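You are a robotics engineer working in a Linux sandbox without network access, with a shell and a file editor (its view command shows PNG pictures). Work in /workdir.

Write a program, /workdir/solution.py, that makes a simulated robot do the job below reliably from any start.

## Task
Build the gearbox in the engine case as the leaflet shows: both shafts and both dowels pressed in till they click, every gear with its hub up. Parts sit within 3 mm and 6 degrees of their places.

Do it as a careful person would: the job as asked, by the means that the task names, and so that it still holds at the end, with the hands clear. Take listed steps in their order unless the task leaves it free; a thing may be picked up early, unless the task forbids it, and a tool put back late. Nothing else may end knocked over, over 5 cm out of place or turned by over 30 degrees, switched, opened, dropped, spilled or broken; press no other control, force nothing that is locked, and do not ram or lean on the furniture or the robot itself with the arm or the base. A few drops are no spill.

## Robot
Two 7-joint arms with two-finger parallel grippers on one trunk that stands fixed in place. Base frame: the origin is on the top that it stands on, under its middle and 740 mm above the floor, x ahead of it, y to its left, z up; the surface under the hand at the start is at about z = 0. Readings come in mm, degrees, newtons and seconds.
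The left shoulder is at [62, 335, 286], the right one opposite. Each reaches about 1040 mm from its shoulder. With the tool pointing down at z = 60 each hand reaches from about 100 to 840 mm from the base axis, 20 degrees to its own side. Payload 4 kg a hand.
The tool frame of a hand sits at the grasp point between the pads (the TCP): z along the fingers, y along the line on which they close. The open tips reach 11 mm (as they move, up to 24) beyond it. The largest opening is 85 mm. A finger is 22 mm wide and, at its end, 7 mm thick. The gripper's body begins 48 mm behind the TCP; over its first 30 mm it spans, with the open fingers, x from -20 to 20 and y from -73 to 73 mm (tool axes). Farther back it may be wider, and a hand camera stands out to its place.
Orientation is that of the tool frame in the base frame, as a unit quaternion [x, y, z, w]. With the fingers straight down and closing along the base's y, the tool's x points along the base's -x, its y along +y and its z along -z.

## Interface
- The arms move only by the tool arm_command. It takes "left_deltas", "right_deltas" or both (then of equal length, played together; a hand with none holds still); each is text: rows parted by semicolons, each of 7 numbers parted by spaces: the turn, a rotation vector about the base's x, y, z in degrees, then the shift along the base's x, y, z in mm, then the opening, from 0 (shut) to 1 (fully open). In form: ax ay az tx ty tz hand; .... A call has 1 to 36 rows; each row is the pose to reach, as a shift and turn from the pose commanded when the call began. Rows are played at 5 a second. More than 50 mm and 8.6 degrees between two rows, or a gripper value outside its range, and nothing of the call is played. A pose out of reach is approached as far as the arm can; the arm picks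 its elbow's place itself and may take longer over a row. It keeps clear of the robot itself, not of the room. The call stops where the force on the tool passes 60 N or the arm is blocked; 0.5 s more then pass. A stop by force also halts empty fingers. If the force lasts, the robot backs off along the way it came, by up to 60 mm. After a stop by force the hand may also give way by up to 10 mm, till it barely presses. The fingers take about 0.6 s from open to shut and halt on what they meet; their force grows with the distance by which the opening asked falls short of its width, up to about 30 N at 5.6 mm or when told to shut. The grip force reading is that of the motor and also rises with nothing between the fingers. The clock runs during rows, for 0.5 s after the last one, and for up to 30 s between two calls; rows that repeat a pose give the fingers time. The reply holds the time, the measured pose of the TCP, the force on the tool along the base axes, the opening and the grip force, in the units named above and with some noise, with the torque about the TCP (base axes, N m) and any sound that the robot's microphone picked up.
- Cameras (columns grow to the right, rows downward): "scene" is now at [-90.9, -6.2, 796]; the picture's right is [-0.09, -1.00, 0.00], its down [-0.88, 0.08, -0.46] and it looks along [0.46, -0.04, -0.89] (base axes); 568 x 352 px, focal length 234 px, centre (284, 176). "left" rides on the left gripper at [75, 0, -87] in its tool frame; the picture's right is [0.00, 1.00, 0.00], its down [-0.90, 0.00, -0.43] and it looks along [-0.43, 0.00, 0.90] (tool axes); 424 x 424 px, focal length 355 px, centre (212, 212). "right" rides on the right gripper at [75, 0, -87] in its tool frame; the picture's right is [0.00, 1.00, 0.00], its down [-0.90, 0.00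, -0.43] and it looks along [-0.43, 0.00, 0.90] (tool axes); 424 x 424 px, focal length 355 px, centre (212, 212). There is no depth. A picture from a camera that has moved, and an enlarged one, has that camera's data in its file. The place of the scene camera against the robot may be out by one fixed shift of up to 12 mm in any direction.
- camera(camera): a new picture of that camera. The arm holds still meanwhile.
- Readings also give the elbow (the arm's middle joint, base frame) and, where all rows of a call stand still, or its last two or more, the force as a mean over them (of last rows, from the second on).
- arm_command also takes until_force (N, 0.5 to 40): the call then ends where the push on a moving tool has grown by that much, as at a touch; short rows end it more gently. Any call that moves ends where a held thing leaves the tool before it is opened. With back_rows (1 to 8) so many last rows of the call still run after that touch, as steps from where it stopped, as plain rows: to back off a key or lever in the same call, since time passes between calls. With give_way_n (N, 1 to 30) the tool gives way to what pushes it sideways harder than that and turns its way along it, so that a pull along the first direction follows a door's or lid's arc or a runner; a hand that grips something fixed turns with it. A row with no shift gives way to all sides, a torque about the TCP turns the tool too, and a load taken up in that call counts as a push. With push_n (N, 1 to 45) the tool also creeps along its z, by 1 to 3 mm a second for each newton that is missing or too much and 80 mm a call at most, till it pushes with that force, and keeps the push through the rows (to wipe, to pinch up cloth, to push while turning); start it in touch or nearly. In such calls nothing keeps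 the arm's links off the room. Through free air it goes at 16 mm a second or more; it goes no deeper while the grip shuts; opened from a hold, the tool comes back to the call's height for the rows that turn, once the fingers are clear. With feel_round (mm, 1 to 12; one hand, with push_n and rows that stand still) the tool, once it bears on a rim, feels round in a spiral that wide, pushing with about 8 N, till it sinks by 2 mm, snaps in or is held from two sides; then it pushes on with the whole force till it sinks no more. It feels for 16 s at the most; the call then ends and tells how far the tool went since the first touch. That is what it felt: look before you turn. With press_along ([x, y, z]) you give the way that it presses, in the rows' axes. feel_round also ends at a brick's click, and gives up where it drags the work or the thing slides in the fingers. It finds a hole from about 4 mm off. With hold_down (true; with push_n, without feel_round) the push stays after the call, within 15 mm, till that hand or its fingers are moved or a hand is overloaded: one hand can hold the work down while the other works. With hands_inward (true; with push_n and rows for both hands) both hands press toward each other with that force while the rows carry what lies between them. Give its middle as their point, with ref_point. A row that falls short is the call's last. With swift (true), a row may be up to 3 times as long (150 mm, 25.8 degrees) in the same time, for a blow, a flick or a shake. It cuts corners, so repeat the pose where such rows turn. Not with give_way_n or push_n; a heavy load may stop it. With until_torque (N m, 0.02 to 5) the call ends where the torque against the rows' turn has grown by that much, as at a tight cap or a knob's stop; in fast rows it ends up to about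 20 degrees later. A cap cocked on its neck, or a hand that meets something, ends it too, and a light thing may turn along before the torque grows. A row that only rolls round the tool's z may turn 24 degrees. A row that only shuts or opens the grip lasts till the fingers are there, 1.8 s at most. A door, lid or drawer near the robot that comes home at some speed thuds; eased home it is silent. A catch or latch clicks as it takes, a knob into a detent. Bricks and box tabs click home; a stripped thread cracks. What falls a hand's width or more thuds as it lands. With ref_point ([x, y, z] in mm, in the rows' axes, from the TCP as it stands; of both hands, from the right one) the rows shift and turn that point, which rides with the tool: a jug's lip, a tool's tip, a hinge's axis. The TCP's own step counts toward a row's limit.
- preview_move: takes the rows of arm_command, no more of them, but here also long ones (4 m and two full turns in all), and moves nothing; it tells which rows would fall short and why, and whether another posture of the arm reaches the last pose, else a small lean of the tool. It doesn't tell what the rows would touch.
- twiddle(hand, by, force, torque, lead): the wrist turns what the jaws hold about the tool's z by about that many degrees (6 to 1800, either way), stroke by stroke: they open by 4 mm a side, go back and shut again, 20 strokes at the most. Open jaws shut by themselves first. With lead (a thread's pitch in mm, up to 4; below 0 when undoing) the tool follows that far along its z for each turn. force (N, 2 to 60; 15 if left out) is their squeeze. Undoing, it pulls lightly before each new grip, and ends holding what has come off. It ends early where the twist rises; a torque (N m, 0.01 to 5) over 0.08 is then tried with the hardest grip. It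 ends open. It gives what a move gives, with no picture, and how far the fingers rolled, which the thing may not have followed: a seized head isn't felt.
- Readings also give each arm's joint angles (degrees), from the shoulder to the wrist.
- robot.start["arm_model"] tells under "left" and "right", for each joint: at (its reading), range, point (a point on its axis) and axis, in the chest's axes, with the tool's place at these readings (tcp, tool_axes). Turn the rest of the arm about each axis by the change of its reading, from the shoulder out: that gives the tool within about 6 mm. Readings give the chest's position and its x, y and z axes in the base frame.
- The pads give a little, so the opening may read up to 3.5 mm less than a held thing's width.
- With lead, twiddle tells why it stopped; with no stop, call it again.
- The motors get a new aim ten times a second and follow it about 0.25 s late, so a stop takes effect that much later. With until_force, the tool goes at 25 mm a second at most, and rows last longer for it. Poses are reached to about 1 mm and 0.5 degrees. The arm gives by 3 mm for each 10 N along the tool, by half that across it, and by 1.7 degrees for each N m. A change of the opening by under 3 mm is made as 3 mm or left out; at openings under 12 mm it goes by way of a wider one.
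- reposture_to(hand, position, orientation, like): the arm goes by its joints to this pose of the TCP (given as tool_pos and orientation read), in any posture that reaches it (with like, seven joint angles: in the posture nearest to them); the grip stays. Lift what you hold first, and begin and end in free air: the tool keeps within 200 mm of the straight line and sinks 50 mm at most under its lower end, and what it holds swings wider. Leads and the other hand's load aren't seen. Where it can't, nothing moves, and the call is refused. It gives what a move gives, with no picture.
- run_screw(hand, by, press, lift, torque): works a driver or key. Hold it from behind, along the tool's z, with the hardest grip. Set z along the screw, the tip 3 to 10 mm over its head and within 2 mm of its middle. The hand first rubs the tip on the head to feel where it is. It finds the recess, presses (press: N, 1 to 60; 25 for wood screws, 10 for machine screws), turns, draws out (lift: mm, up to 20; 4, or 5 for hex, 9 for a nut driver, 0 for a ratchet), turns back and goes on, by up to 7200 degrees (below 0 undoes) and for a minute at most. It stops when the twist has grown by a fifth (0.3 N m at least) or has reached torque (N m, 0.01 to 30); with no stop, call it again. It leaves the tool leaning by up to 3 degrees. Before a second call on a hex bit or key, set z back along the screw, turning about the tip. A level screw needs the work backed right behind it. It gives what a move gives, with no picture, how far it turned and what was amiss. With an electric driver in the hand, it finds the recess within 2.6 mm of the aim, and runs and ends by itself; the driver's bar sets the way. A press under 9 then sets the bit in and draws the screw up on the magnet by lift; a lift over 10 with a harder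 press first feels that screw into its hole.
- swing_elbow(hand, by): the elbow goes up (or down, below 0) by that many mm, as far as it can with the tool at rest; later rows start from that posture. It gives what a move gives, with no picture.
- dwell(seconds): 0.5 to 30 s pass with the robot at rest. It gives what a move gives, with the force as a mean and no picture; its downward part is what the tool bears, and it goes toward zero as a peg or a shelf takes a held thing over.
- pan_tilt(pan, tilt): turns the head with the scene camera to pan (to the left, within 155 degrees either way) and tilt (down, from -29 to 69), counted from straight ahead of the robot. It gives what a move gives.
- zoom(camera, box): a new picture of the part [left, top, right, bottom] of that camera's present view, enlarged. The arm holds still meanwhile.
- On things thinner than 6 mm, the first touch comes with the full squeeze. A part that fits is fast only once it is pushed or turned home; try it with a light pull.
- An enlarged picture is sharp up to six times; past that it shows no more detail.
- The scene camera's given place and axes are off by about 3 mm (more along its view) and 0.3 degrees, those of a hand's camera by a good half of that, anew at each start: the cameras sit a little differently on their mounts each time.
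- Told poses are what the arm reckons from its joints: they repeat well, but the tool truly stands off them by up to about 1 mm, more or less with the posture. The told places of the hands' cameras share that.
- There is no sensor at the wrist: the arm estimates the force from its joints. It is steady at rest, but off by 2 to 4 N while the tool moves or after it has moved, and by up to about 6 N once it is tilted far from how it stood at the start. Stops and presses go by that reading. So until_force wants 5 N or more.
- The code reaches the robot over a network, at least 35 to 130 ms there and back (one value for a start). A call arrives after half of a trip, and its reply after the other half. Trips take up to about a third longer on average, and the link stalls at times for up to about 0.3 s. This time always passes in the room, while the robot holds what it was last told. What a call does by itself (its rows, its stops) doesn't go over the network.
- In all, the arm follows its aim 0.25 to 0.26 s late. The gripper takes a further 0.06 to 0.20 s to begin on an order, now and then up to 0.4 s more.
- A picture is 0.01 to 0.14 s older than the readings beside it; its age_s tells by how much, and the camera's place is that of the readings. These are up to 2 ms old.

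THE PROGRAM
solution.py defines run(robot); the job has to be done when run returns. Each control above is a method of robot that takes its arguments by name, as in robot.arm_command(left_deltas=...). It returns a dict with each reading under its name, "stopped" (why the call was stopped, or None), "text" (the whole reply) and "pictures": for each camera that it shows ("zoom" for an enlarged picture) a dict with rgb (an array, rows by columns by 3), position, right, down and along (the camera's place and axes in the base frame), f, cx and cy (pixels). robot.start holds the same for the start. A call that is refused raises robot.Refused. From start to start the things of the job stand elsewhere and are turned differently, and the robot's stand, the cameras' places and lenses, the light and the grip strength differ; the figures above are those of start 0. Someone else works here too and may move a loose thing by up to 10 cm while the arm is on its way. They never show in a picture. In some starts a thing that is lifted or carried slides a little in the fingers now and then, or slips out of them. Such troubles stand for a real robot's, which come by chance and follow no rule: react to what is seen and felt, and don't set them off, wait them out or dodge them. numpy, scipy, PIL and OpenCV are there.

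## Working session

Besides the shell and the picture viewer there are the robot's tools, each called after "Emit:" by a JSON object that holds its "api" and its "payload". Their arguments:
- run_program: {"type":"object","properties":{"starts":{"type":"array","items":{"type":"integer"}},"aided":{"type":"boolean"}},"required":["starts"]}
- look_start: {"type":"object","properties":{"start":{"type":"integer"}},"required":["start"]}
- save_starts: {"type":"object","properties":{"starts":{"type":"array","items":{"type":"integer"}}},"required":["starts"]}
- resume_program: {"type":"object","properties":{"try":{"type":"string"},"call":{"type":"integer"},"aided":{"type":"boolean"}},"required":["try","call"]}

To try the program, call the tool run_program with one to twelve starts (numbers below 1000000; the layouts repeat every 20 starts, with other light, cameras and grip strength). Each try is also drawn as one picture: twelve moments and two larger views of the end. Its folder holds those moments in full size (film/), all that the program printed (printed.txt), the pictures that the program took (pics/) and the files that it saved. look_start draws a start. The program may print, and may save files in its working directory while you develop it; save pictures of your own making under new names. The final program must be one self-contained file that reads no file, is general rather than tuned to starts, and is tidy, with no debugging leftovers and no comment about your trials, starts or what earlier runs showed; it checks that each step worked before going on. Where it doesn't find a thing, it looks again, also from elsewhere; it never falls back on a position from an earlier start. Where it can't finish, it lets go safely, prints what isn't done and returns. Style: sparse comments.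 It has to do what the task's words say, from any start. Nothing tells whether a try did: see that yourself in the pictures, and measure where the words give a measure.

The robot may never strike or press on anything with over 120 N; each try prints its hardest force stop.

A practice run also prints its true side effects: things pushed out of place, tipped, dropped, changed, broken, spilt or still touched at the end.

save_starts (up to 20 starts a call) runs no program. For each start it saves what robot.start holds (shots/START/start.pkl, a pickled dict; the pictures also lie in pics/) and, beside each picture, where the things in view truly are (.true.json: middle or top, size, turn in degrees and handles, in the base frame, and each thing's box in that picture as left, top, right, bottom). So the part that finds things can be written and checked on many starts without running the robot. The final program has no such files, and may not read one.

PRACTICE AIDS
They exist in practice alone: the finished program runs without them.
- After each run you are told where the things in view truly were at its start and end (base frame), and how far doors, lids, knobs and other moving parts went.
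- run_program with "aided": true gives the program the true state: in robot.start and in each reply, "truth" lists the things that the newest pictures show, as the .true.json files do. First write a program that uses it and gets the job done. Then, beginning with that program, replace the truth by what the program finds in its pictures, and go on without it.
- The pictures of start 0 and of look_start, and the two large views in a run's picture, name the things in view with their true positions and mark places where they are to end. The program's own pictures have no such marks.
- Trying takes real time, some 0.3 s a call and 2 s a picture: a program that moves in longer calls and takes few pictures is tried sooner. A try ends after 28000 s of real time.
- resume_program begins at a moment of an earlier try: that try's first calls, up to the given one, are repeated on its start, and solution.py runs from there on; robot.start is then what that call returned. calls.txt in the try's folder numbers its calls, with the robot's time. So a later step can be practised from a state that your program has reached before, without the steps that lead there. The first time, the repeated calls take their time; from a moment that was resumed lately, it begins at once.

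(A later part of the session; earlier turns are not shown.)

Emit:
{"api": "resume_program", "payload": {"try": "104_start315", "call": 347, "aided": true}}

```text
start 315: the program ran to its end; ended at 632 s after 3 calls; force stops 0; side effects: none; picture: runs/120_start315/film.png
truly, at the start (base frame, mm): largest silver gear middle [246.0, 279.0, 20.0], turned -178.0 degrees; small black gear middle [472.0, -74.0, 20.0], turned -35.0 degrees; large silver gear middle [371.0, 417.0, 18.0], turned 98.0 degrees; middle black gear middle [256.0, -263.0, 20.0], turned -176.0 degrees; small silver gear middle [487.0, 148.0, 17.0], turned 16.0 degrees; large black gear middle [205.0, -13.0, 15.0], turned 164.0 degrees; smallest silver gear middle [204.0, 186.0, 14.0], turned 57.0 degrees; bronze bush middle [394.0, -201.0, 18.0], turned -164.0 degrees; black main shaft middle [440.0, -130.0, 71.0], turned -90.0 degrees; silver countershaft middle [440.0, -190.0, 71.0], turned -90.0 degrees; hollow dowel middle [489.0, 16.0, 5.0], turned -162.0 degrees; gearbox leaflet middle [625.0, 60.0, 133.0], turned -90.0 degrees; left engine case middle [321.0, 60.0, 27.0], turned -90.0 degrees; gearbox parts board middle [350.0, 60.0, 15.0], turned -90.0 degrees; orange shop t-shirt middle [408.0, 633.0, 44.0], its own corners (two of the hem, then the upper outer ends) [[400.0, 727.0, 3.0], [426.0, 623.0, 2.0], [279.0, 714.0, 12.0], [467.0, 702.0, 1.0]], the middle of its top edge [376.0, 523.0, 5.0], 12% lying open
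truly, at the end (base frame, mm): largest silver gear middle [325.0, -3.0, 44.0], turned 163.0 degrees; small black gear middle [325.0, 38.0, 60.0], turned -9.0 degrees; large silver gear middle [325.0, -3.0, 60.0], turned 65.0 degrees; middle black gear middle [325.0, 38.0, 76.0], turned -116.0 degrees; small silver gear middle [325.0, -3.0, 76.0], turned -48.0 degrees; large black gear middle [325.0, 38.0, 92.0], turned 60.0 degrees; smallest silver gear middle [325.0, -3.0, 92.0], turned -34.0 degrees; bronze bush middle [325.0, -3.0, 105.0], turned -119.0 degrees; black main shaft middle [325.0, 38.0, 75.0], turned -45.0 degrees; silver countershaft middle [325.0, -3.0, 75.0], turned -45.0 degrees; hollow dowel middle [368.0, -37.0, 41.0], turned 133.0 degrees; hollow dowel middle [291.0, 146.0, 41.0], turned 128.0 degrees; orange shop t-shirt middle [408.0, 633.0, 44.0], its own corners (two of the hem, then the upper outer ends) [[400.0, 727.0, 3.0], [426.0, 623.0, 2.0], [279.0, 714.0, 12.0], [467.0, 702.0, 1.0]], the middle of its top edge [376.0, 523.0, 5.0], 12% lying open
12 largest silver [0, -41, 44] t0; small black ge [0, 0, 60] t0; large silver g [0, -41, 60] t0; middle black g [0, 0, 76] t0; small silver g [0, -41, 76] t0; large black ge [0, 0, 92] t0; smallest silve [0, -41, 92] t0; bronze bush [0, -41, 105] t0; black main sha [0, 0, 75] t0; silver counter [0, -41, 75] t0; hollow dowel [43, -75, 41] t180; hollow dowel [-34, 108, 41] t180
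```

Emit:
{"api": "resume_program", "payload": {"try": "104_start316", "call": 311, "aided": true}}

```text
start 316: the program ran to its end; ended at 547 s after 3 calls; force stops 0; side effects: none; picture: runs/121_start316/film.png
truly, at the start (base frame, mm): largest silver gear middle [213.0, 366.0, 18.0], turned -88.0 degrees; small black gear middle [454.0, -16.0, 20.0], turned 43.0 degrees; large silver gear middle [422.0, 423.0, 16.0], turned 99.0 degrees; middle black gear middle [244.0, -270.0, 20.0], turned 43.0 degrees; small silver gear middle [444.0, 275.0, 20.0], turned 70.0 degrees; large black gear middle [190.0, 36.0, 8.0], turned -127.0 degrees; smallest silver gear middle [188.0, 186.0, 8.0], turned -170.0 degrees; bronze bush middle [401.0, -267.0, 18.0], turned -117.0 degrees; black main shaft middle [440.0, -130.0, 71.0], turned -90.0 degrees; silver countershaft middle [440.0, -190.0, 71.0], turned -90.0 degrees; hollow dowel middle [431.0, 169.0, 17.0], turned 168.0 degrees; hollow dowel middle [477.0, -167.0, 17.0], turned -112.0 degrees; left engine case middle [321.0, 60.0, 27.0], turned -90.0 degrees; gearbox parts board middle [350.0, 60.0, 15.0], turned -90.0 degrees; gearbox leaflet middle [615.0, 54.0, 133.0], turned -90.0 degrees
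truly, at the end (base frame, mm): largest silver gear middle [325.0, -3.0, 44.0], turned -88.0 degrees; small black gear middle [325.0, 38.0, 60.0], turned 52.0 degrees; large silver gear middle [325.0, -3.0, 60.0], turned 42.0 degrees; middle black gear middle [325.0, 38.0, 76.0], turned 87.0 degrees; small silver gear middle [325.0, -3.0, 76.0], turned -5.0 degrees; large black gear middle [325.0, 38.0, 92.0], turned 143.0 degrees; smallest silver gear middle [326.0, -3.0, 92.0], turned 114.0 degrees; bronze bush middle [325.0, -3.0, 105.0], turned -87.0 degrees; black main shaft middle [325.0, 38.0, 75.0], turned -75.0 degrees; silver countershaft middle [325.0, -3.0, 75.0], turned -59.0 degrees; hollow dowel middle [291.0, 147.0, 41.0], turned -103.0 degrees; hollow dowel middle [368.0, -36.0, 41.0], turned -56.0 degrees; orange shop t-shirt middle [408.0, 633.0, 44.0], its own corners (two of the hem, then the upper outer ends) [[400.0, 727.0, 3.0], [426.0, 623.0, 2.0], [279.0, 714.0, 12.0], [467.0, 702.0, 1.0]], the middle of its top edge [376.0, 523.0, 5.0], 12% lying open
12 largest silver [0, -41, 44] t0; small black ge [0, 0, 60] t0; large silver g [0, -41, 60] t0; middle black g [0, 0, 76] t0; small silver g [0, -41, 76] t0; large black ge [0, 0, 92] t0; smallest silve [1, -41, 92] t0; bronze bush [0, -41, 105] t0; black main sha [0, 0, 75] t0; silver counter [0, -41, 75] t0; hollow dowel [-34, 109, 41] t0; hollow dowel [43, -74, 41] t180
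```

Emit:
{"api": "resume_program", "payload": {"try": "104_start317", "call": 320, "aided": true}}

```text
start 317: the program ran to its end; ended at 552 s after 3 calls; force stops 0; side effects: none; picture: runs/122_start317/film.png
truly, at the start (base frame, mm): largest silver gear middle [196.0, 332.0, 15.0], turned -67.0 degrees; small black gear middle [387.0, -125.0, 20.0], turned -11.0 degrees; large silver gear middle [449.0, 409.0, 20.0], turned 75.0 degrees; middle black gear middle [245.0, -266.0, 20.0], turned -80.0 degrees; small silver gear middle [447.0, 172.0, 20.0], turned -84.0 degrees; large black gear middle [202.0, -105.0, 14.0], turned 71.0 degrees; smallest silver gear middle [242.0, 217.0, 20.0], turned 98.0 degrees; bronze bush middle [360.0, -254.0, 18.0], turned 88.0 degrees; black main shaft middle [440.0, -130.0, 71.0], turned -90.0 degrees; silver countershaft middle [440.0, -190.0, 71.0], turned -90.0 degrees; hollow dowel middle [392.0, -166.0, 17.0], turned -10.0 degrees; hollow dowel middle [468.0, -52.0, 17.0], turned 104.0 degrees; gearbox leaflet middle [609.0, 140.0, 133.0], turned -92.0 degrees; left engine case middle [321.0, 60.0, 27.0], turned -90.0 degrees; gearbox parts board middle [350.0, 60.0, 15.0], turned -90.0 degrees; orange shop t-shirt middle [407.0, 633.0, 44.0], its own corners (two of the hem, then the upper outer ends) [[399.0, 727.0, 3.0], [426.0, 623.0, 2.0], [279.0, 714.0, 12.0], [467.0, 702.0, 1.0]], the middle of its top edge [375.0, 523.0, 5.0], 12% lying open
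truly, at the end (base frame, mm): largest silver gear middle [325.0, -3.0, 44.0], turned -82.0 degrees; small black gear middle [325.0, 38.0, 60.0], turned -23.0 degrees; large silver gear middle [325.0, -3.0, 60.0], turned -44.0 degrees; middle black gear middle [325.0, 38.0, 76.0], turned -65.0 degrees; small silver gear middle [325.0, -3.0, 76.0], turned -128.0 degrees; large black gear middle [325.0, 38.0, 92.0], turned -36.0 degrees; smallest silver gear middle [326.0, -3.0, 92.0], turned 83.0 degrees; bronze bush middle [325.0, -3.0, 105.0], turned 148.0 degrees; black main shaft middle [325.0, 38.0, 75.0], turned -74.0 degrees; silver countershaft middle [325.0, -3.0, 75.0], turned -59.0 degrees; hollow dowel middle [291.0, 147.0, 41.0], turned 95.0 degrees; hollow dowel middle [368.0, -36.0, 41.0], turned -22.0 degrees; orange shop t-shirt middle [407.0, 633.0, 44.0], its own corners (two of the hem, then the upper outer ends) [[399.0, 727.0, 3.0], [426.0, 623.0, 2.0], [279.0, 714.0, 12.0], [467.0, 702.0, 1.0]], the middle of its top edge [375.0, 523.0, 5.0], 12% lying open
12 largest silver [0, -41, 44] t0; small black ge [0, 0, 60] t0; large silver g [0, -41, 60] t0; middle black g [0, 0, 76] t0; small silver g [0, -41, 76] t0; large black ge [0, 0, 92] t0; smallest silve [1, -41, 92] t0; bronze bush [0, -41, 105] t0; black main sha [0, 0, 75] t0; silver counter [0, -41, 75] t0; hollow dowel [-34, 109, 41] t0; hollow dowel [43, -74, 41] t180
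```

Emit:
{"api": "resume_program", "payload": {"try": "104_start318", "call": 352, "aided": true}}

```text
start 318: the program ran to its end; ended at 622 s after 3 calls; force stops 0; side effects: none; picture: runs/123_start318/film.png
truly, at the start (base frame, mm): largest silver gear middle [133.0, 94.0, 8.0], turned 89.0 degrees; small black gear middle [336.0, -205.0, 20.0], turned -117.0 degrees; large silver gear middle [294.0, 284.0, 20.0], turned 123.0 degrees; middle black gear middle [213.0, -361.0, 20.0], turned -105.0 degrees; small silver gear middle [389.0, 42.0, 20.0], turned -95.0 degrees; large black gear middle [146.0, -215.0, 8.0], turned -166.0 degrees; smallest silver gear middle [226.0, 195.0, 20.0], turned -138.0 degrees; bronze bush middle [354.0, -417.0, 6.0], turned 80.0 degrees; black main shaft middle [390.0, -230.0, 71.0], turned -90.0 degrees; silver countershaft middle [390.0, -290.0, 71.0], turned -90.0 degrees; hollow dowel middle [438.0, 58.0, 5.0], turned -164.0 degrees; hollow dowel middle [454.0, 161.0, 5.0], turned 63.0 degrees; gearbox leaflet middle [575.0, -40.0, 133.0], turned -90.0 degrees; left engine case middle [271.0, -40.0, 27.0], turned -90.0 degrees; gearbox parts board middle [300.0, -40.0, 15.0], turned -90.0 degrees
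truly, at the end (base frame, mm): largest silver gear middle [275.0, -103.0, 44.0], turned 22.0 degrees; small black gear middle [275.0, -61.0, 60.0], turned -126.0 degrees; large silver gear middle [275.0, -103.0, 60.0], turned 172.0 degrees; middle black gear middle [275.0, -61.0, 76.0], turned -13.0 degrees; small silver gear middle [275.0, -103.0, 76.0], turned -140.0 degrees; large black gear middle [275.0, -62.0, 92.0], turned -76.0 degrees; smallest silver gear middle [276.0, -103.0, 92.0], turned -138.0 degrees; bronze bush middle [275.0, -103.0, 105.0], turned 81.0 degrees; black main shaft middle [275.0, -62.0, 75.0], turned -61.0 degrees; silver countershaft middle [275.0, -103.0, 75.0], turned -31.0 degrees; hollow dowel middle [318.0, -136.0, 41.0], turned -109.0 degrees; hollow dowel middle [241.0, 47.0, 41.0], turned 85.0 degrees; orange shop t-shirt middle [357.0, 533.0, 44.0], its own corners (two of the hem, then the upper outer ends) [[349.0, 627.0, 3.0], [376.0, 523.0, 2.0], [229.0, 614.0, 12.0], [417.0, 602.0, 1.0]], the middle of its top edge [326.0, 423.0, 5.0], 12% lying open
12 largest silver [0, -41, 44] t0; small black ge [0, 1, 60] t0; large silver g [0, -41, 60] t0; middle black g [0, 1, 76] t0; small silver g [0, -41, 76] t0; large black ge [0, 0, 92] t0; smallest silve [1, -41, 92] t0; bronze bush [0, -41, 105] t0; black main sha [0, 0, 75] t0; silver counter [0, -41, 75] t0; hollow dowel [43, -74, 41] t180; hollow dowel [-34, 109, 41] t180
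```

Emit:
{"api": "resume_program", "payload": {"try": "104_start319", "call": 383, "aided": true}}

```text
start 319: the program ran to its end; ended at 700 s after 3 calls; force stops 0; side effects: none; picture: runs/124_start319/film.png
truly, at the start (base frame, mm): largest silver gear middle [208.0, 175.0, 20.0], turned -15.0 degrees; small black gear middle [446.0, -137.0, 8.0], turned 51.0 degrees; large silver gear middle [253.0, 274.0, 20.0], turned 116.0 degrees; middle black gear middle [191.0, -313.0, 20.0], turned -18.0 degrees; small silver gear middle [354.0, 164.0, 20.0], turned 73.0 degrees; large black gear middle [134.0, -133.0, 8.0], turned 170.0 degrees; smallest silver gear middle [142.0, 252.0, 8.0], turned 105.0 degrees; bronze bush middle [418.0, -365.0, 18.0], turned 115.0 degrees; black main shaft middle [390.0, -230.0, 71.0], turned -90.0 degrees; silver countershaft middle [390.0, -290.0, 71.0], turned -90.0 degrees; hollow dowel middle [407.0, -164.0, 17.0], turned 49.0 degrees; hollow dowel middle [444.0, 122.0, 5.0], turned -107.0 degrees; gearbox leaflet middle [575.0, -40.0, 133.0], turned -90.0 degrees; gearbox parts board middle [300.0, -40.0, 15.0], turned -90.0 degrees; left engine case middle [271.0, -40.0, 27.0], turned -90.0 degrees
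truly, at the end (base frame, mm): largest silver gear middle [275.0, -103.0, 44.0], turned -13.0 degrees; small black gear middle [275.0, -62.0, 60.0], turned 111.0 degrees; large silver gear middle [275.0, -103.0, 60.0], turned 116.0 degrees; middle black gear middle [275.0, -62.0, 76.0], turned 42.0 degrees; small silver gear middle [275.0, -103.0, 76.0], turned 103.0 degrees; large black gear middle [276.0, -62.0, 92.0], turned -115.0 degrees; smallest silver gear middle [275.0, -103.0, 92.0], turned 30.0 degrees; bronze bush middle [275.0, -103.0, 105.0], turned 115.0 degrees; black main shaft middle [275.0, -62.0, 75.0], turned -31.0 degrees; silver countershaft middle [275.0, -103.0, 75.0], turned -59.0 degrees; hollow dowel middle [318.0, -136.0, 41.0], turned 92.0 degrees; hollow dowel middle [241.0, 47.0, 41.0], turned -132.0 degrees; orange shop t-shirt middle [357.0, 533.0, 44.0], its own corners (two of the hem, then the upper outer ends) [[349.0, 627.0, 3.0], [376.0, 523.0, 2.0], [229.0, 614.0, 12.0], [417.0, 602.0, 1.0]], the middle of its top edge [326.0, 423.0, 5.0], 12% lying open
12 largest silver [0, -41, 44] t0; small black ge [0, 0, 60] t0; large silver g [0, -41, 60] t0; small silver g [0, -41, 76] t0; large black ge [1, 0, 92] t0; smallest silve [0, -41, 92] t0; bronze bush [0, -41, 105] t0; black main sha [0, 0, 75] t0; silver counter [0, -41, 75] t0; hollow dowel [43, -74, 41] t0; hollow dowel [-34, 109, 41] t0; middle black g [0, 0, 76] t0
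```

```bash
cd /workdir && cp /tmp/final_v3.py solution.py && md5sum solution.py runs/103_start300/solution.py runs/104_start319/solution.py
```

```text
84da121b95c46b948045afef0a04444b  solution.py
84da121b95c46b948045afef0a04444b  runs/103_start300/solution.py
84da121b95c46b948045afef0a04444b  runs/104_start319/solution.py
```

```bash
cd /workdir; cat > /tmp/around3.py <<'E'
import glob, os
from PIL import Image, ImageDraw
cases=[]
for d in sorted(glob.glob('runs/103_*')+glob.glob('runs/104_*')):
    calls=[l.split() for l in open(d+'/calls.txt')]
    for i,c in enumerate(calls):
        if c[3]=='pan_tilt' and i>13:
            cases.append((d,calls,i))
            print(d[-3:],c[0],' '.join('%s:%s(%.1f)'%(b[0],b[3][:3],float(b[1])-float(a[1])) for a,b in zip(calls[i-14:i],calls[i-13:i+1])))
W=200
for page in range(0,len(cases),6):
    sub=cases[page:page+6]
    im=Image.new('RGB',(W*6,W*len(sub)),'white'); dr=ImageDraw.Draw(im)
    for r,(d,calls,i) in enumerate(sub):
        zc=[int(c[0]) for c in calls if c[3]=='zoom']
        ps=sorted(glob.glob(d+'/pics/*_zoom.png'), key=lambda p:int(os.path.basename(p).split('_')[0]))
        c=int(calls[i][0])
        before=[k for k,z in enumerate(zc) if z<c][-3:]
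        after=[k for k,z in enumerate(zc) if z>c+6][:3]
        for k,j in enumerate(before+after):
            if j<len(ps):
                im.paste(Image.open(ps[j]).convert('RGB').point(lambda v:int(255*(v/255)**.75)).resize((W,W)),(k*W,r*W))
                dr.text((k*W+3,r*W+3),f'{d[-3:]}/{c} call {zc[j]}',fill='red')
        if len(zc)!=len(ps): print('count differs',d,len(zc),len(ps))
    im.save('/tmp/around3_%d.png'%(page//6))
E
python3 /tmp/around3.py
```

```text
300 240 227:arm(0.9) 228:arm(1.2) 229:zoo(0.1) 230:arm(1.6) 231:arm(1.2) 232:arm(1.8) 233:arm(2.2) 234:rep(3.1) 235:rep(3.3) 236:arm(1.3) 237:rep(3.6) 238:rep(3.4) 239:arm(1.0) 240:pan(1.1)
303 292 279:arm(1.2) 280:zoo(0.1) 281:rep(4.3) 282:rep(2.9) 283:arm(1.2) 284:arm(1.2) 285:zoo(0.1) 286:arm(1.4) 287:arm(1.1) 288:rep(2.8) 289:rep(2.9) 290:rep(2.7) 291:arm(1.0) 292:pan(1.1)
305 38 25:arm(4.0) 26:zoo(0.1) 27:arm(7.0) 28:arm(2.0) 29:zoo(0.1) 30:arm(1.9) 31:arm(1.2) 32:arm(1.8) 33:arm(1.5) 34:arm(1.6) 35:rep(3.0) 36:rep(2.8) 37:arm(1.0) 38:pan(1.1)
305 350 337:zoo(0.1) 338:arm(1.7) 339:arm(1.3) 340:arm(1.6) 341:arm(1.6) 342:rep(3.1) 343:rep(3.2) 344:arm(1.2) 345:arm(1.6) 346:arm(1.1) 347:rep(2.8) 348:rep(2.5) 349:arm(1.0) 350:pan(1.1)
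307 101 88:zoo(0.1) 89:arm(3.5) 90:arm(1.2) 91:zoo(0.1) 92:arm(1.6) 93:arm(1.9) 94:arm(1.8) 95:arm(1.8) 96:arm(1.3) 97:rep(2.7) 98:rep(2.5) 99:rep(3.3) 100:arm(1.0) 101:pan(1.1)
308 202 189:rep(2.4) 190:arm(1.2) 191:zoo(0.1) 192:arm(1.2) 193:arm(1.0) 194:rep(3.1) 195:rep(3.1) 196:arm(1.0) 197:zoo(0.1) 198:zoo(0.1) 199:rep(3.4) 200:rep(3.2) 201:arm(1.0) 202:pan(1.1)
308 304 291:arm(1.2) 292:zoo(0.1) 293:arm(1.9) 294:arm(1.3) 295:arm(1.8) 296:arm(1.6) 297:rep(3.8) 298:rep(1.9) 299:arm(1.2) 300:rep(3.4) 301:rep(3.1) 302:rep(3.3) 303:arm(1.0) 304:pan(1.1)
308 406 393:arm(2.1) 394:arm(1.2) 395:zoo(0.0) 396:arm(1.7) 397:arm(1.2) 398:arm(1.8) 399:arm(1.4) 400:rep(2.0) 401:arm(1.2) 402:rep(2.8) 403:rep(2.6) 404:rep(3.4) 405:arm(1.0) 406:pan(1.1)
310 87 74:rep(2.6) 75:arm(1.3) 76:zoo(0.1) 77:rep(4.8) 78:arm(1.1) 79:arm(1.4) 80:zoo(0.1) 81:arm(1.9) 82:arm(2.0) 83:arm(1.6) 84:arm(1.4) 85:rep(3.0) 86:arm(1.0) 87:pan(1.1)
310 132 119:zoo(0.1) 120:arm(2.4) 121:rep(3.8) 122:arm(1.4) 123:zoo(0.1) 124:arm(3.4) 125:arm(1.2) 126:zoo(0.0) 127:arm(1.3) 128:arm(1.0) 129:rep(2.9) 130:rep(2.7) 131:arm(1.0) 132:pan(1.1)
310 250 237:arm(1.4) 238:zoo(0.1) 239:arm(3.1) 240:arm(1.2) 241:zoo(0.1) 242:arm(1.9) 243:arm(2.1) 244:arm(1.7) 245:arm(1.7) 246:arm(1.2) 247:rep(3.7) 248:rep(3.8) 249:arm(1.0) 250:pan(1.1)
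312 246 233:arm(1.4) 234:zoo(0.1) 235:arm(2.1) 236:arm(1.2) 237:zoo(0.1) 238:arm(1.7) 239:arm(1.2) 240:arm(1.3) 241:arm(1.2) 242:rep(3.4) 243:rep(3.2) 244:rep(3.3) 245:arm(1.0) 246:pan(1.0)
314 76 63:arm(1.3) 64:zoo(0.1) 65:arm(3.4) 66:arm(1.3) 67:zoo(0.1) 68:arm(1.6) 69:arm(1.7) 70:arm(1.8) 71:arm(1.6) 72:arm(1.2) 73:rep(3.8) 74:rep(3.7) 75:arm(1.0) 76:pan(1.0)
314 181 168:arm(2.8) 169:arm(1.1) 170:zoo(0.1) 171:arm(1.8) 172:arm(1.4) 173:arm(1.7) 174:arm(1.8) 175:rep(1.3) 176:arm(1.2) 177:rep(2.8) 178:rep(2.6) 179:rep(3.3) 180:arm(1.0) 181:pan(1.0)
314 377 364:rep(3.2) 365:arm(1.0) 366:zoo(0.0) 367:arm(1.9) 368:arm(1.2) 369:zoo(0.0) 370:arm(1.9) 371:arm(1.3) 372:arm(1.6) 373:arm(1.3) 374:rep(2.6) 375:rep(2.5) 376:arm(1.0) 377:pan(1.0)
318 150 137:arm(1.7) 138:zoo(0.1) 139:rep(4.8) 140:arm(1.2) 141:zoo(0.1) 142:rep(4.9) 143:arm(1.2) 144:arm(1.5) 145:zoo(0.1) 146:arm(1.3) 147:arm(1.2) 148:arm(3.1) 149:arm(1.1) 150:pan(1.1)
319 96 83:arm(1.6) 84:zoo(0.2) 85:arm(3.2) 86:arm(1.2) 87:zoo(0.2) 88:arm(1.8) 89:arm(5.9) 90:arm(1.2) 91:arm(1.4) 92:rep(2.6) 93:rep(2.5) 94:rep(3.4) 95:arm(1.0) 96:pan(1.1)
```

View /tmp/around3_0.png

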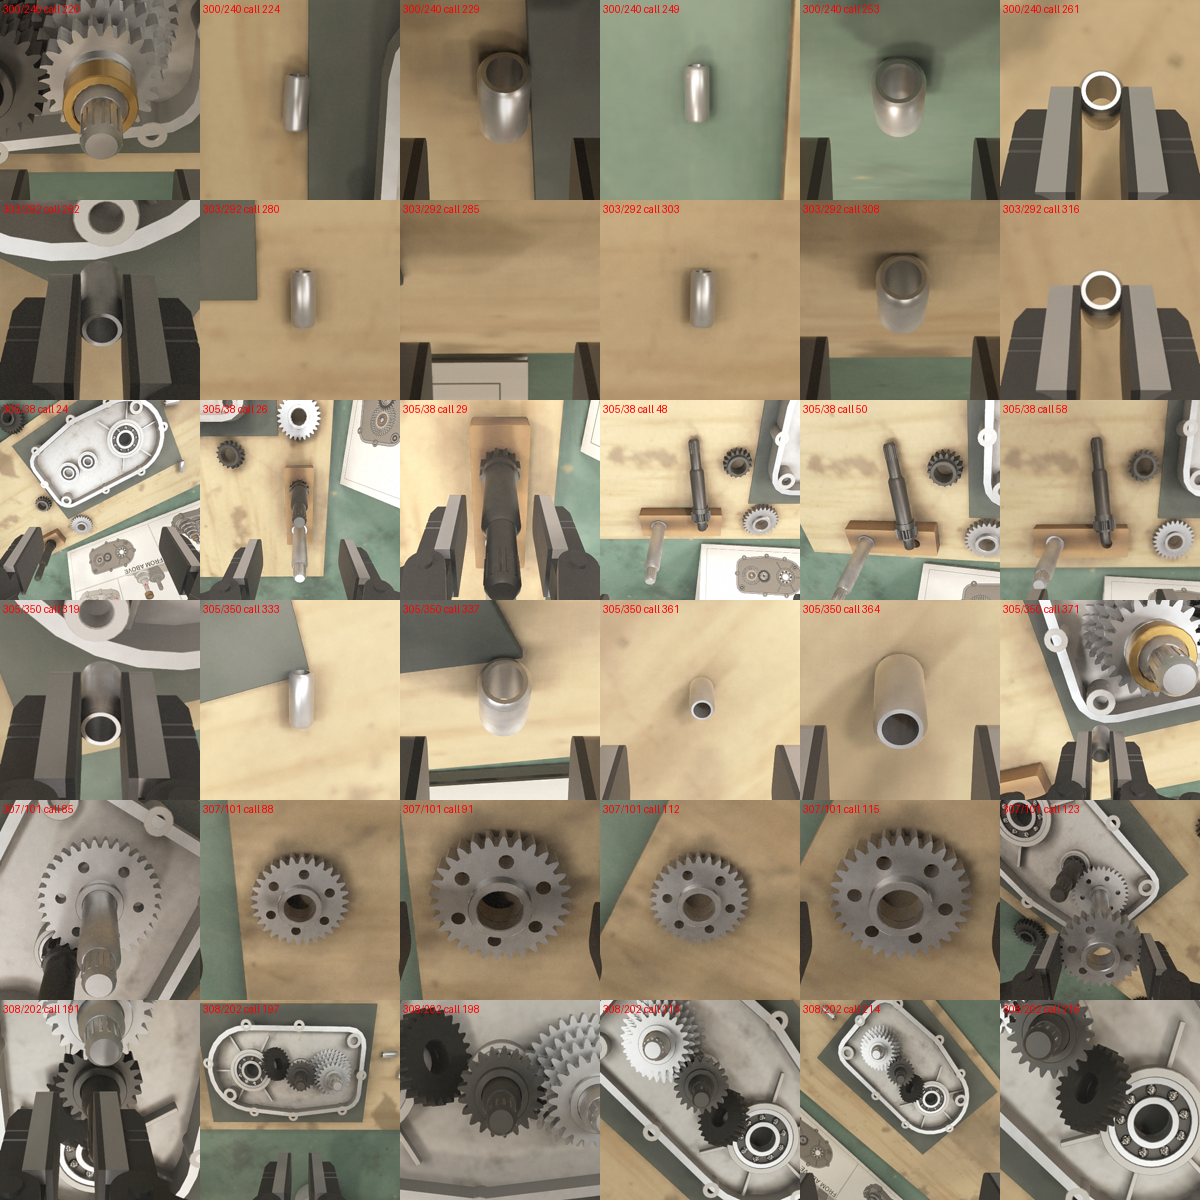

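View /tmp/around3_1.png

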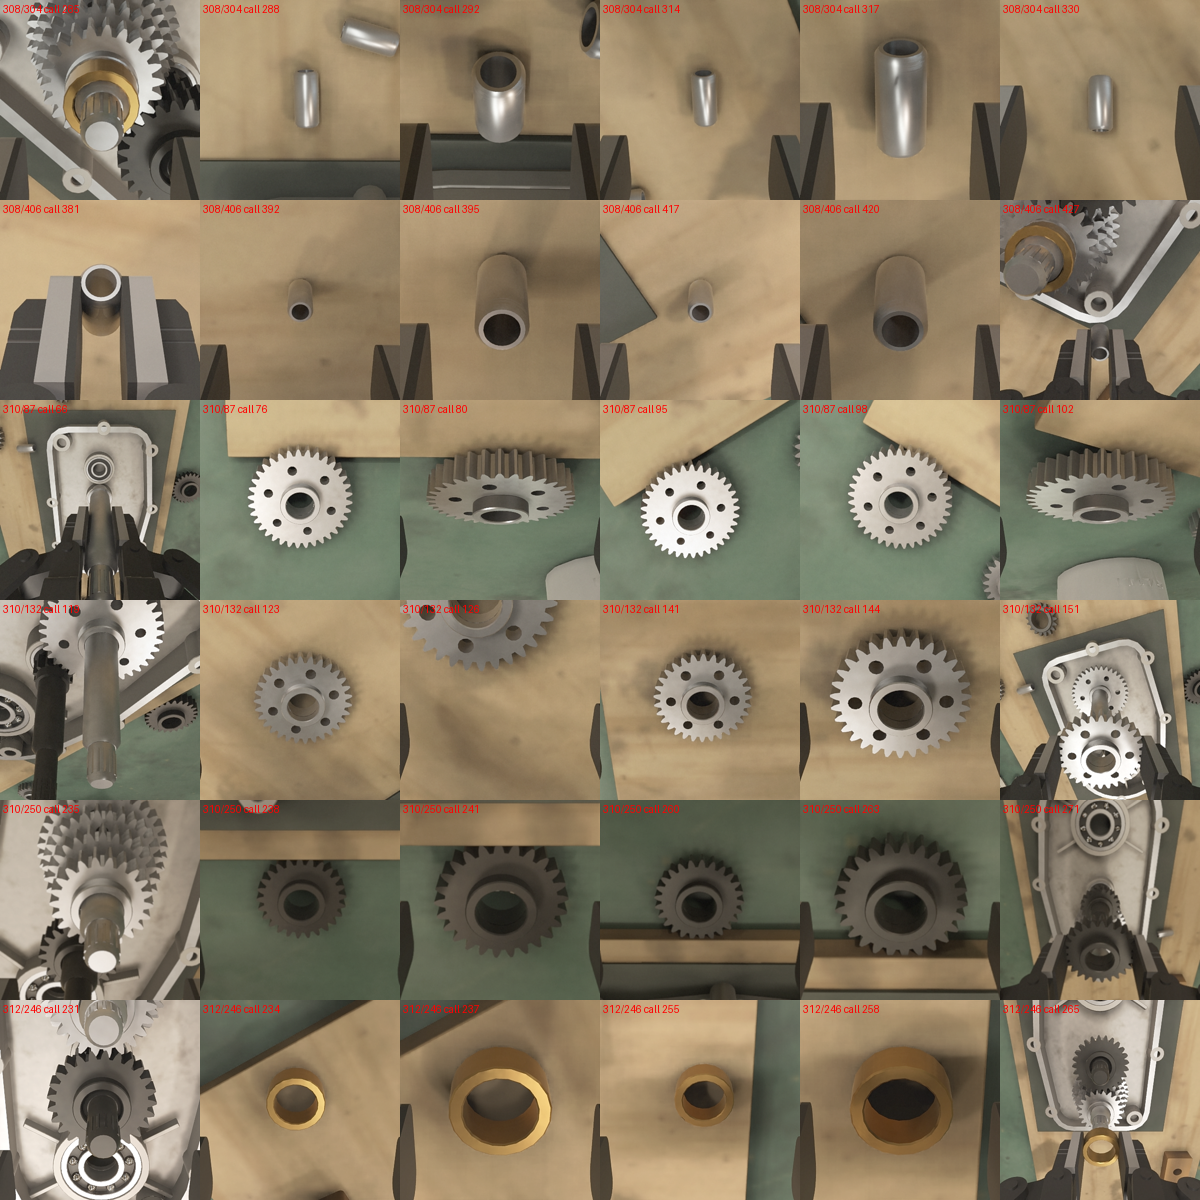

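View /tmp/around3_2.png

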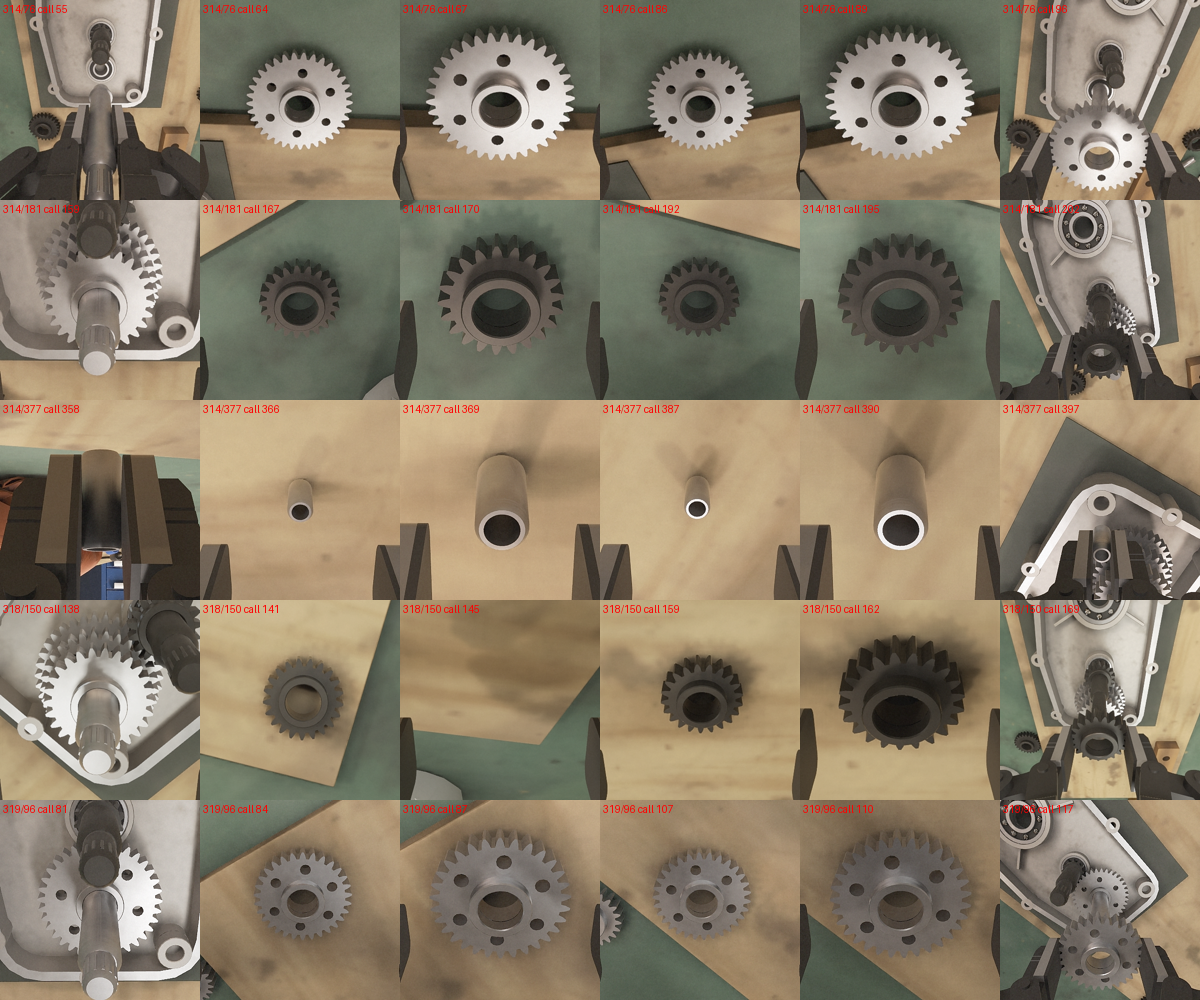

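```bash
cd /workdir && cat > solution.py <<'E'
def run(robot):
    s = robot.start
    print('STOPPED:', (s.get('stopped') or 'none')[:90], '| widths', s['left_width'], s['right_width'], '|', [l for l in s['text'].splitlines() if l.startswith('heard')])
E
```

```text
(no output)
```

Emit:
{"api": "resume_program", "payload": {"try": "103_start305", "call": 33}}

```text
start 305: the program ran to its end; ended at 69 s after 0 calls; force stops 0; side effects: none; picture: runs/125_start305/film.png
truly, at the start (base frame, mm): largest silver gear middle [144.0, 133.0, 14.0], turned -160.0 degrees; small black gear middle [306.0, -141.0, 20.0], turned -180.0 degrees; large silver gear middle [394.0, 325.0, 20.0], turned 13.0 degrees; middle black gear middle [162.0, -321.0, 16.0], turned 68.0 degrees; small silver gear middle [390.0, -100.0, 20.0], turned -51.0 degrees; large black gear middle [150.0, -91.0, 14.0], turned 67.0 degrees; smallest silver gear middle [159.0, 214.0, 15.0], turned 48.0 degrees; bronze bush middle [243.0, -380.0, 6.0], turned -27.0 degrees; black main shaft middle [390.0, -180.0, 71.0], turned -90.0 degrees; silver countershaft middle [390.0, -240.0, 71.0], turned -90.0 degrees; gearbox leaflet middle [558.0, 21.0, 133.0], turned -94.0 degrees; gearbox parts board middle [300.0, 10.0, 15.0], turned -90.0 degrees; left engine case middle [271.0, 10.0, 27.0], turned -90.0 degrees
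truly, at the end (base frame, mm): largest silver gear middle [144.0, 133.0, 14.0], turned -160.0 degrees; small black gear middle [306.0, -141.0, 20.0], turned -180.0 degrees; large silver gear middle [394.0, 325.0, 20.0], turned 13.0 degrees; middle black gear middle [162.0, -321.0, 16.0], turned 68.0 degrees; small silver gear middle [390.0, -100.0, 20.0], turned -51.0 degrees; large black gear middle [150.0, -91.0, 14.0], turned 67.0 degrees; smallest silver gear middle [159.0, 214.0, 15.0], turned 48.0 degrees; bronze bush middle [243.0, -380.0, 6.0], turned -27.0 degrees; black main shaft middle [332.0, -186.0, 30.0], turned -82.0 degrees; silver countershaft middle [390.0, -240.0, 71.0], turned -90.0 degrees; gearbox parts board middle [300.0, 10.0, 15.0], turned -90.0 degrees; left engine case middle [271.0, 10.0, 27.0], turned -90.0 degrees; gearbox leaflet middle [558.0, 21.0, 133.0], turned -94.0 degrees; orange shop t-shirt middle [357.0, 583.0, 44.0], its own corners (two of the hem, then the upper outer ends) [[349.0, 677.0, 3.0], [376.0, 573.0, 2.0], [229.0, 664.0, 12.0], [417.0, 652.0, 1.0]], the middle of its top edge [326.0, 473.0, 5.0], 12% lying open
STOPPED: stopped in row 3 (right hand): the held thing left the tool; the commanded pose is now the | widths 85.1 0.0 | []
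```

Emit:
{"api": "resume_program", "payload": {"try": "103_start305", "call": 343}}

```text
start 305: the program ran to its end; ended at 625 s after 0 calls; force stops 0; side effects: gb dowel is still touched; picture: runs/126_start305/film.png
truly, at the start (base frame, mm): largest silver gear middle [144.0, 133.0, 14.0], turned -160.0 degrees; small black gear middle [306.0, -141.0, 20.0], turned -180.0 degrees; large silver gear middle [394.0, 325.0, 20.0], turned 13.0 degrees; middle black gear middle [162.0, -321.0, 16.0], turned 68.0 degrees; small silver gear middle [390.0, -100.0, 20.0], turned -51.0 degrees; large black gear middle [150.0, -91.0, 14.0], turned 67.0 degrees; smallest silver gear middle [159.0, 214.0, 15.0], turned 48.0 degrees; bronze bush middle [243.0, -380.0, 6.0], turned -27.0 degrees; black main shaft middle [390.0, -180.0, 71.0], turned -90.0 degrees; silver countershaft middle [390.0, -240.0, 71.0], turned -90.0 degrees; gearbox leaflet middle [558.0, 21.0, 133.0], turned -94.0 degrees; gearbox parts board middle [300.0, 10.0, 15.0], turned -90.0 degrees; left engine case middle [271.0, 10.0, 27.0], turned -90.0 degrees
truly, at the end (base frame, mm): largest silver gear middle [275.0, -53.0, 44.0], turned 158.0 degrees; large silver gear middle [275.0, -53.0, 60.0], turned -31.0 degrees; small silver gear middle [390.0, -100.0, 20.0], turned -53.0 degrees; large black gear middle [275.0, -15.0, 91.0], turned 99.0 degrees; smallest silver gear middle [275.0, -53.0, 79.0], turned -23.0 degrees; black main shaft middle [272.0, -11.0, 43.0], turned -70.0 degrees; silver countershaft middle [275.0, -53.0, 75.0], turned -32.0 degrees; hollow dowel middle [341.0, 229.0, 104.0], turned -13.0 degrees; left engine case middle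 [271.0, 10.0, 27.0], turned -90.0 degrees; gearbox parts board middle [300.0, 10.0, 15.0], turned -90.0 degrees; gearbox leaflet middle [558.0, 21.0, 133.0], turned -94.0 degrees; orange shop t-shirt middle [357.0, 583.0, 44.0], its own corners (two of the hem, then the upper outer ends) [[349.0, 677.0, 3.0], [376.0, 573.0, 2.0], [229.0, 664.0, 12.0], [417.0, 652.0, 1.0]], the middle of its top edge [326.0, 473.0, 5.0], 12% lying open
STOPPED: none | widths 21.6 9.9 | []
```

Emit:
{"api": "resume_program", "payload": {"try": "103_start308", "call": 189}}

```text
start 308: the program ran to its end; ended at 321 s after 0 calls; force stops 0; side effects: none; picture: runs/127_start308/film.png
truly, at the start (base frame, mm): largest silver gear middle [126.0, 190.0, 8.0], turned 3.0 degrees; small black gear middle [418.0, 128.0, 20.0], turned 112.0 degrees; large silver gear middle [422.0, 381.0, 20.0], turned 166.0 degrees; middle black gear middle [207.0, -198.0, 20.0], turned 61.0 degrees; small silver gear middle [356.0, 265.0, 20.0], turned -143.0 degrees; large black gear middle [310.0, -174.0, 20.0], turned -51.0 degrees; smallest silver gear middle [219.0, 396.0, 20.0], turned 159.0 degrees; bronze bush middle [272.0, -248.0, 18.0], turned -113.0 degrees; black main shaft middle [390.0, -130.0, 71.0], turned -90.0 degrees; silver countershaft middle [390.0, -190.0, 71.0], turned -90.0 degrees; gearbox leaflet middle [566.0, 108.0, 133.0], turned -93.0 degrees; gearbox parts board middle [300.0, 60.0, 15.0], turned -90.0 degrees; left engine case middle [271.0, 60.0, 27.0], turned -90.0 degrees; orange shop t-shirt middle [358.0, 633.0, 44.0], its own corners (two of the hem, then the upper outer ends) [[350.0, 727.0, 3.0], [376.0, 623.0, 2.0], [229.0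, 714.0, 12.0], [417.0, 702.0, 1.0]], the middle of its top edge [326.0, 523.0, 5.0], 12% lying open
truly, at the end (base frame, mm): largest silver gear middle [275.0, -3.0, 44.0], turned -22.0 degrees; small black gear middle [275.0, 38.0, 60.0], turned 64.0 degrees; large silver gear middle [275.0, -3.0, 60.0], turned 115.0 degrees; middle black gear middle [276.0, 38.0, 76.0], turned 75.0 degrees; small silver gear middle [275.0, -3.0, 76.0], turned 142.0 degrees; large black gear middle [285.0, 76.0, 36.0], turned 123.0 degrees; smallest silver gear middle [275.0, -3.0, 92.0], turned 99.0 degrees; black main shaft middle [275.0, 38.0, 75.0], turned -45.0 degrees; left engine case middle [271.0, 60.0, 27.0], turned -90.0 degrees; gearbox parts board middle [300.0, 60.0, 15.0], turned -90.0 degrees; gearbox leaflet middle [566.0, 108.0, 133.0], turned -93.0 degrees
STOPPED: stopped (left hand): the held thing left the tool; the commanded pose is now the measured  | widths 0.0 72.9 | []
```

Emit:
{"api": "resume_program", "payload": {"try": "103_start300", "call": 235}}

```text
start 300: the program ran to its end; ended at 397 s after 0 calls; force stops 0; side effects: none; picture: runs/128_start300/film.png
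truly, at the start (base frame, mm): largest silver gear middle [201.0, 300.0, 15.0], turned 144.0 degrees; small black gear middle [457.0, -138.0, 20.0], turned -168.0 degrees; large silver gear middle [341.0, 234.0, 20.0], turned -17.0 degrees; middle black gear middle [275.0, -330.0, 20.0], turned -90.0 degrees; small silver gear middle [441.0, 57.0, 20.0], turned 95.0 degrees; large black gear middle [200.0, -289.0, 14.0], turned -86.0 degrees; smallest silver gear middle [233.0, 156.0, 20.0], turned 115.0 degrees; bronze bush middle [297.0, -425.0, 6.0], turned 160.0 degrees; black main shaft middle [440.0, -230.0, 71.0], turned -90.0 degrees; silver countershaft middle [440.0, -290.0, 71.0], turned -90.0 degrees; hollow dowel middle [500.0, 59.0, 5.0], turned 135.0 degrees; hollow dowel middle [420.0, -115.0, 17.0], turned -4.0 degrees; left engine case middle [321.0, -40.0, 27.0], turned -90.0 degrees; gearbox parts board middle [350.0, -40.0, 15.0], turned -90.0 degrees; gearbox leaflet middle [625.0, -40.0, 133.0], turned -90.0 degrees
truly, at the end (base frame, mm): largest silver gear middle [325.0, -103.0, 44.0], turned 100.0 degrees; small black gear middle [325.0, -62.0, 60.0], turned -134.0 degrees; large silver gear middle [325.0, -103.0, 60.0], turned -3.0 degrees; small silver gear middle [325.0, -103.0, 76.0], turned 51.0 degrees; hollow dowel middle [500.0, 59.0, 5.0], turned 135.0 degrees; hollow dowel middle [311.0, 330.0, 5.0], turned -100.0 degrees; left engine case middle [321.0, -40.0, 27.0], turned -90.0 degrees; gearbox parts board middle [350.0, -40.0, 15.0], turned -90.0 degrees; orange shop t-shirt middle [408.0, 533.0, 44.0], its own corners (two of the hem, then the upper outer ends) [[400.0, 627.0, 3.0], [426.0, 523.0, 2.0], [279.0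, 614.0, 12.0], [467.0, 602.0, 1.0]], the middle of its top edge [376.0, 423.0, 5.0], 12% lying open; gearbox leaflet middle [625.0, -40.0, 133.0], turned -90.0 degrees
STOPPED: stopped (right hand): the held thing left the tool; the commanded pose is now the measured | widths 54.8 0.0 | ['heard: thud']
```

Emit:
{"api": "resume_program", "payload": {"try": "103_start307", "call": 95}}

```text
start 307: the program ran to its end; ended at 183 s after 0 calls; force stops 0; side effects: none; picture: runs/129_start307/film.png
truly, at the start (base frame, mm): largest silver gear middle [133.0, 68.0, 8.0], turned 101.0 degrees; small black gear middle [414.0, -190.0, 20.0], turned -126.0 degrees; large silver gear middle [341.0, 222.0, 20.0], turned 113.0 degrees; middle black gear middle [175.0, -357.0, 20.0], turned 16.0 degrees; small silver gear middle [378.0, 114.0, 20.0], turned -121.0 degrees; large black gear middle [153.0, -131.0, 15.0], turned 56.0 degrees; smallest silver gear middle [202.0, 193.0, 20.0], turned 81.0 degrees; bronze bush middle [378.0, -438.0, 18.0], turned 7.0 degrees; black main shaft middle [390.0, -280.0, 71.0], turned -90.0 degrees; silver countershaft middle [390.0, -340.0, 71.0], turned -90.0 degrees; hollow dowel middle [255.0, -270.0, 17.0], turned 105.0 degrees; hollow dowel middle [427.0, -55.0, 17.0], turned 134.0 degrees; gearbox leaflet middle [561.0, -59.0, 133.0], turned -88.0 degrees; left engine case middle [271.0, -90.0, 27.0], turned -90.0 degrees; gearbox parts board middle [300.0, -90.0, 15.0], turned -90.0 degrees
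truly, at the end (base frame, mm): largest silver gear middle [275.0, -153.0, 44.0], turned 24.0 degrees; small black gear middle [414.0, -190.0, 20.0], turned -127.0 degrees; large silver gear middle [342.0, 219.0, 20.0], turned 110.0 degrees; middle black gear middle [175.0, -357.0, 20.0], turned 16.0 degrees; small silver gear middle [378.0, 114.0, 20.0], turned -121.0 degrees; large black gear middle [153.0, -131.0, 15.0], turned 56.0 degrees; smallest silver gear middle [202.0, 193.0, 20.0], turned 81.0 degrees; black main shaft middle [275.0, -112.0, 75.0], turned -60.0 degrees; silver countershaft middle [275.0, -153.0, 75.0], turned -11.0 degrees; hollow dowel middle [427.0, -55.0, 17.0], turned 134.0 degrees; orange shop t-shirt middle [358.0, 483.0, 44.0], its own corners (two of the hem, then the upper outer ends) [[350.0, 577.0, 3.0], [376.0, 473.0, 2.0], [229.0, 564.0, 12.0], [417.0, 552.0, 1.0]], the middle of its top edge [326.0, 373.0, 5.0], 12% lying open; left engine case middle [271.0, -90.0, 27.0], turned -90.0 degrees; gearbox parts board middle [300.0, -90.0, 15.0], turned -90.0 degrees; gearbox leaflet middle [561.0, -59.0, 133.0], turned -88.0 degrees
STOPPED: stopped in row 5 (right hand): the held thing left the tool; the commanded pose is now the | widths 85.3 24.1 | ['heard: thud']
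```

Emit:
{"api": "resume_program", "payload": {"try": "103_start308", "call": 298}}

```text
start 308: the program ran to its end; ended at 527 s after 0 calls; force stops 0; side effects: gb dowel is still touched; picture: runs/130_start308/film.png
truly, at the start (base frame, mm): largest silver gear middle [126.0, 190.0, 8.0], turned 3.0 degrees; small black gear middle [418.0, 128.0, 20.0], turned 112.0 degrees; large silver gear middle [422.0, 381.0, 20.0], turned 166.0 degrees; middle black gear middle [207.0, -198.0, 20.0], turned 61.0 degrees; small silver gear middle [356.0, 265.0, 20.0], turned -143.0 degrees; large black gear middle [310.0, -174.0, 20.0], turned -51.0 degrees; smallest silver gear middle [219.0, 396.0, 20.0], turned 159.0 degrees; bronze bush middle [272.0, -248.0, 18.0], turned -113.0 degrees; black main shaft middle [390.0, -130.0, 71.0], turned -90.0 degrees; silver countershaft middle [390.0, -190.0, 71.0], turned -90.0 degrees; gearbox leaflet middle [566.0, 108.0, 133.0], turned -93.0 degrees; gearbox parts board middle [300.0, 60.0, 15.0], turned -90.0 degrees; left engine case middle [271.0, 60.0, 27.0], turned -90.0 degrees; orange shop t-shirt middle [358.0, 633.0, 44.0], its own corners (two of the hem, then the upper outer ends) [[350.0, 727.0, 3.0], [376.0, 623.0, 2.0], [229.0, 714.0, 12.0], [417.0, 702.0, 1.0]], the middle of its top edge [326.0, 523.0, 5.0], 12% lying open
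truly, at the end (base frame, mm): largest silver gear middle [275.0, -3.0, 44.0], turned -22.0 degrees; large silver gear middle [275.0, -3.0, 60.0], turned 115.0 degrees; middle black gear middle [275.0, 38.0, 76.0], turned 75.0 degrees; small silver gear middle [275.0, -3.0, 76.0], turned 142.0 degrees; large black gear middle [452.0, 160.0, 11.0], turned 149.0 degrees; smallest silver gear middle [275.0, -3.0, 92.0], turned 99.0 degrees; bronze bush middle [275.0, -3.0, 105.0], turned -84.0 degrees; black main shaft middle [275.0, 38.0, 75.0], turned -45.0 degrees; hollow dowel middle [273.0, -121.0, 17.0], turned -105.0 degrees; left engine case middle [271.0, 60.0, 27.0], turned -90.0 degrees; gearbox parts board middle [300.0, 60.0, 15.0], turned -90.0 degrees; gearbox leaflet middle [567.0, 108.0, 133.0], turned -94.0 degrees
STOPPED: none | widths 9.8 72.9 | []
```

Emit:
{"api": "resume_program", "payload": {"try": "103_start308", "call": 400}}

```text
start 308: the program ran to its end; ended at 720 s after 0 calls; force stops 0; side effects: none; picture: runs/131_start308/film.png
truly, at the start (base frame, mm): largest silver gear middle [126.0, 190.0, 8.0], turned 3.0 degrees; small black gear middle [418.0, 128.0, 20.0], turned 112.0 degrees; large silver gear middle [422.0, 381.0, 20.0], turned 166.0 degrees; middle black gear middle [207.0, -198.0, 20.0], turned 61.0 degrees; small silver gear middle [356.0, 265.0, 20.0], turned -143.0 degrees; large black gear middle [310.0, -174.0, 20.0], turned -51.0 degrees; smallest silver gear middle [219.0, 396.0, 20.0], turned 159.0 degrees; bronze bush middle [272.0, -248.0, 18.0], turned -113.0 degrees; black main shaft middle [390.0, -130.0, 71.0], turned -90.0 degrees; silver countershaft middle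 [390.0, -190.0, 71.0], turned -90.0 degrees; gearbox leaflet middle [566.0, 108.0, 133.0], turned -93.0 degrees; gearbox parts board middle [300.0, 60.0, 15.0], turned -90.0 degrees; left engine case middle [271.0, 60.0, 27.0], turned -90.0 degrees; orange shop t-shirt middle [358.0, 633.0, 44.0], its own corners (two of the hem, then the upper outer ends) [[350.0, 727.0, 3.0], [376.0, 623.0, 2.0], [229.0, 714.0, 12.0], [417.0, 702.0, 1.0]], the middle of its top edge [326.0, 523.0, 5.0], 12% lying open
truly, at the end (base frame, mm): largest silver gear middle [275.0, -3.0, 44.0], turned -22.0 degrees; small black gear middle [275.0, 38.0, 60.0], turned 64.0 degrees; large silver gear middle [275.0, -3.0, 60.0], turned 115.0 degrees; middle black gear middle [275.0, 38.0, 76.0], turned 75.0 degrees; small silver gear middle [275.0, -3.0, 76.0], turned 142.0 degrees; large black gear middle [452.0, 160.0, 11.0], turned 149.0 degrees; smallest silver gear middle [275.0, -3.0, 92.0], turned 99.0 degrees; black main shaft middle [275.0, 38.0, 75.0], turned -45.0 degrees; hollow dowel middle [381.0, 135.0, 17.0], turned -91.0 degrees; hollow dowel middle [261.0, -204.0, 17.0], turned 18.0 degrees; left engine case middle [271.0, 60.0, 27.0], turned -90.0 degrees; gearbox parts board middle [300.0, 60.0, 15.0], turned -90.0 degrees; gearbox leaflet middle [567.0, 108.0, 133.0], turned -94.0 degrees; orange shop t-shirt middle [358.0, 633.0, 44.0], its own corners (two of the hem, then the upper outer ends) [[350.0, 727.0, 3.0], [376.0, 623.0, 2.0], [229.0, 714.0, 12.0], [417.0, 702.0, 1.0]], the middle of its top edge [326.0, 523.0, 5.0], 12% lying open
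STOPPED: stopped (right hand): the held thing left the tool; the commanded pose is now the measured | widths 21.8 0.0 | ['heard: thud']
```

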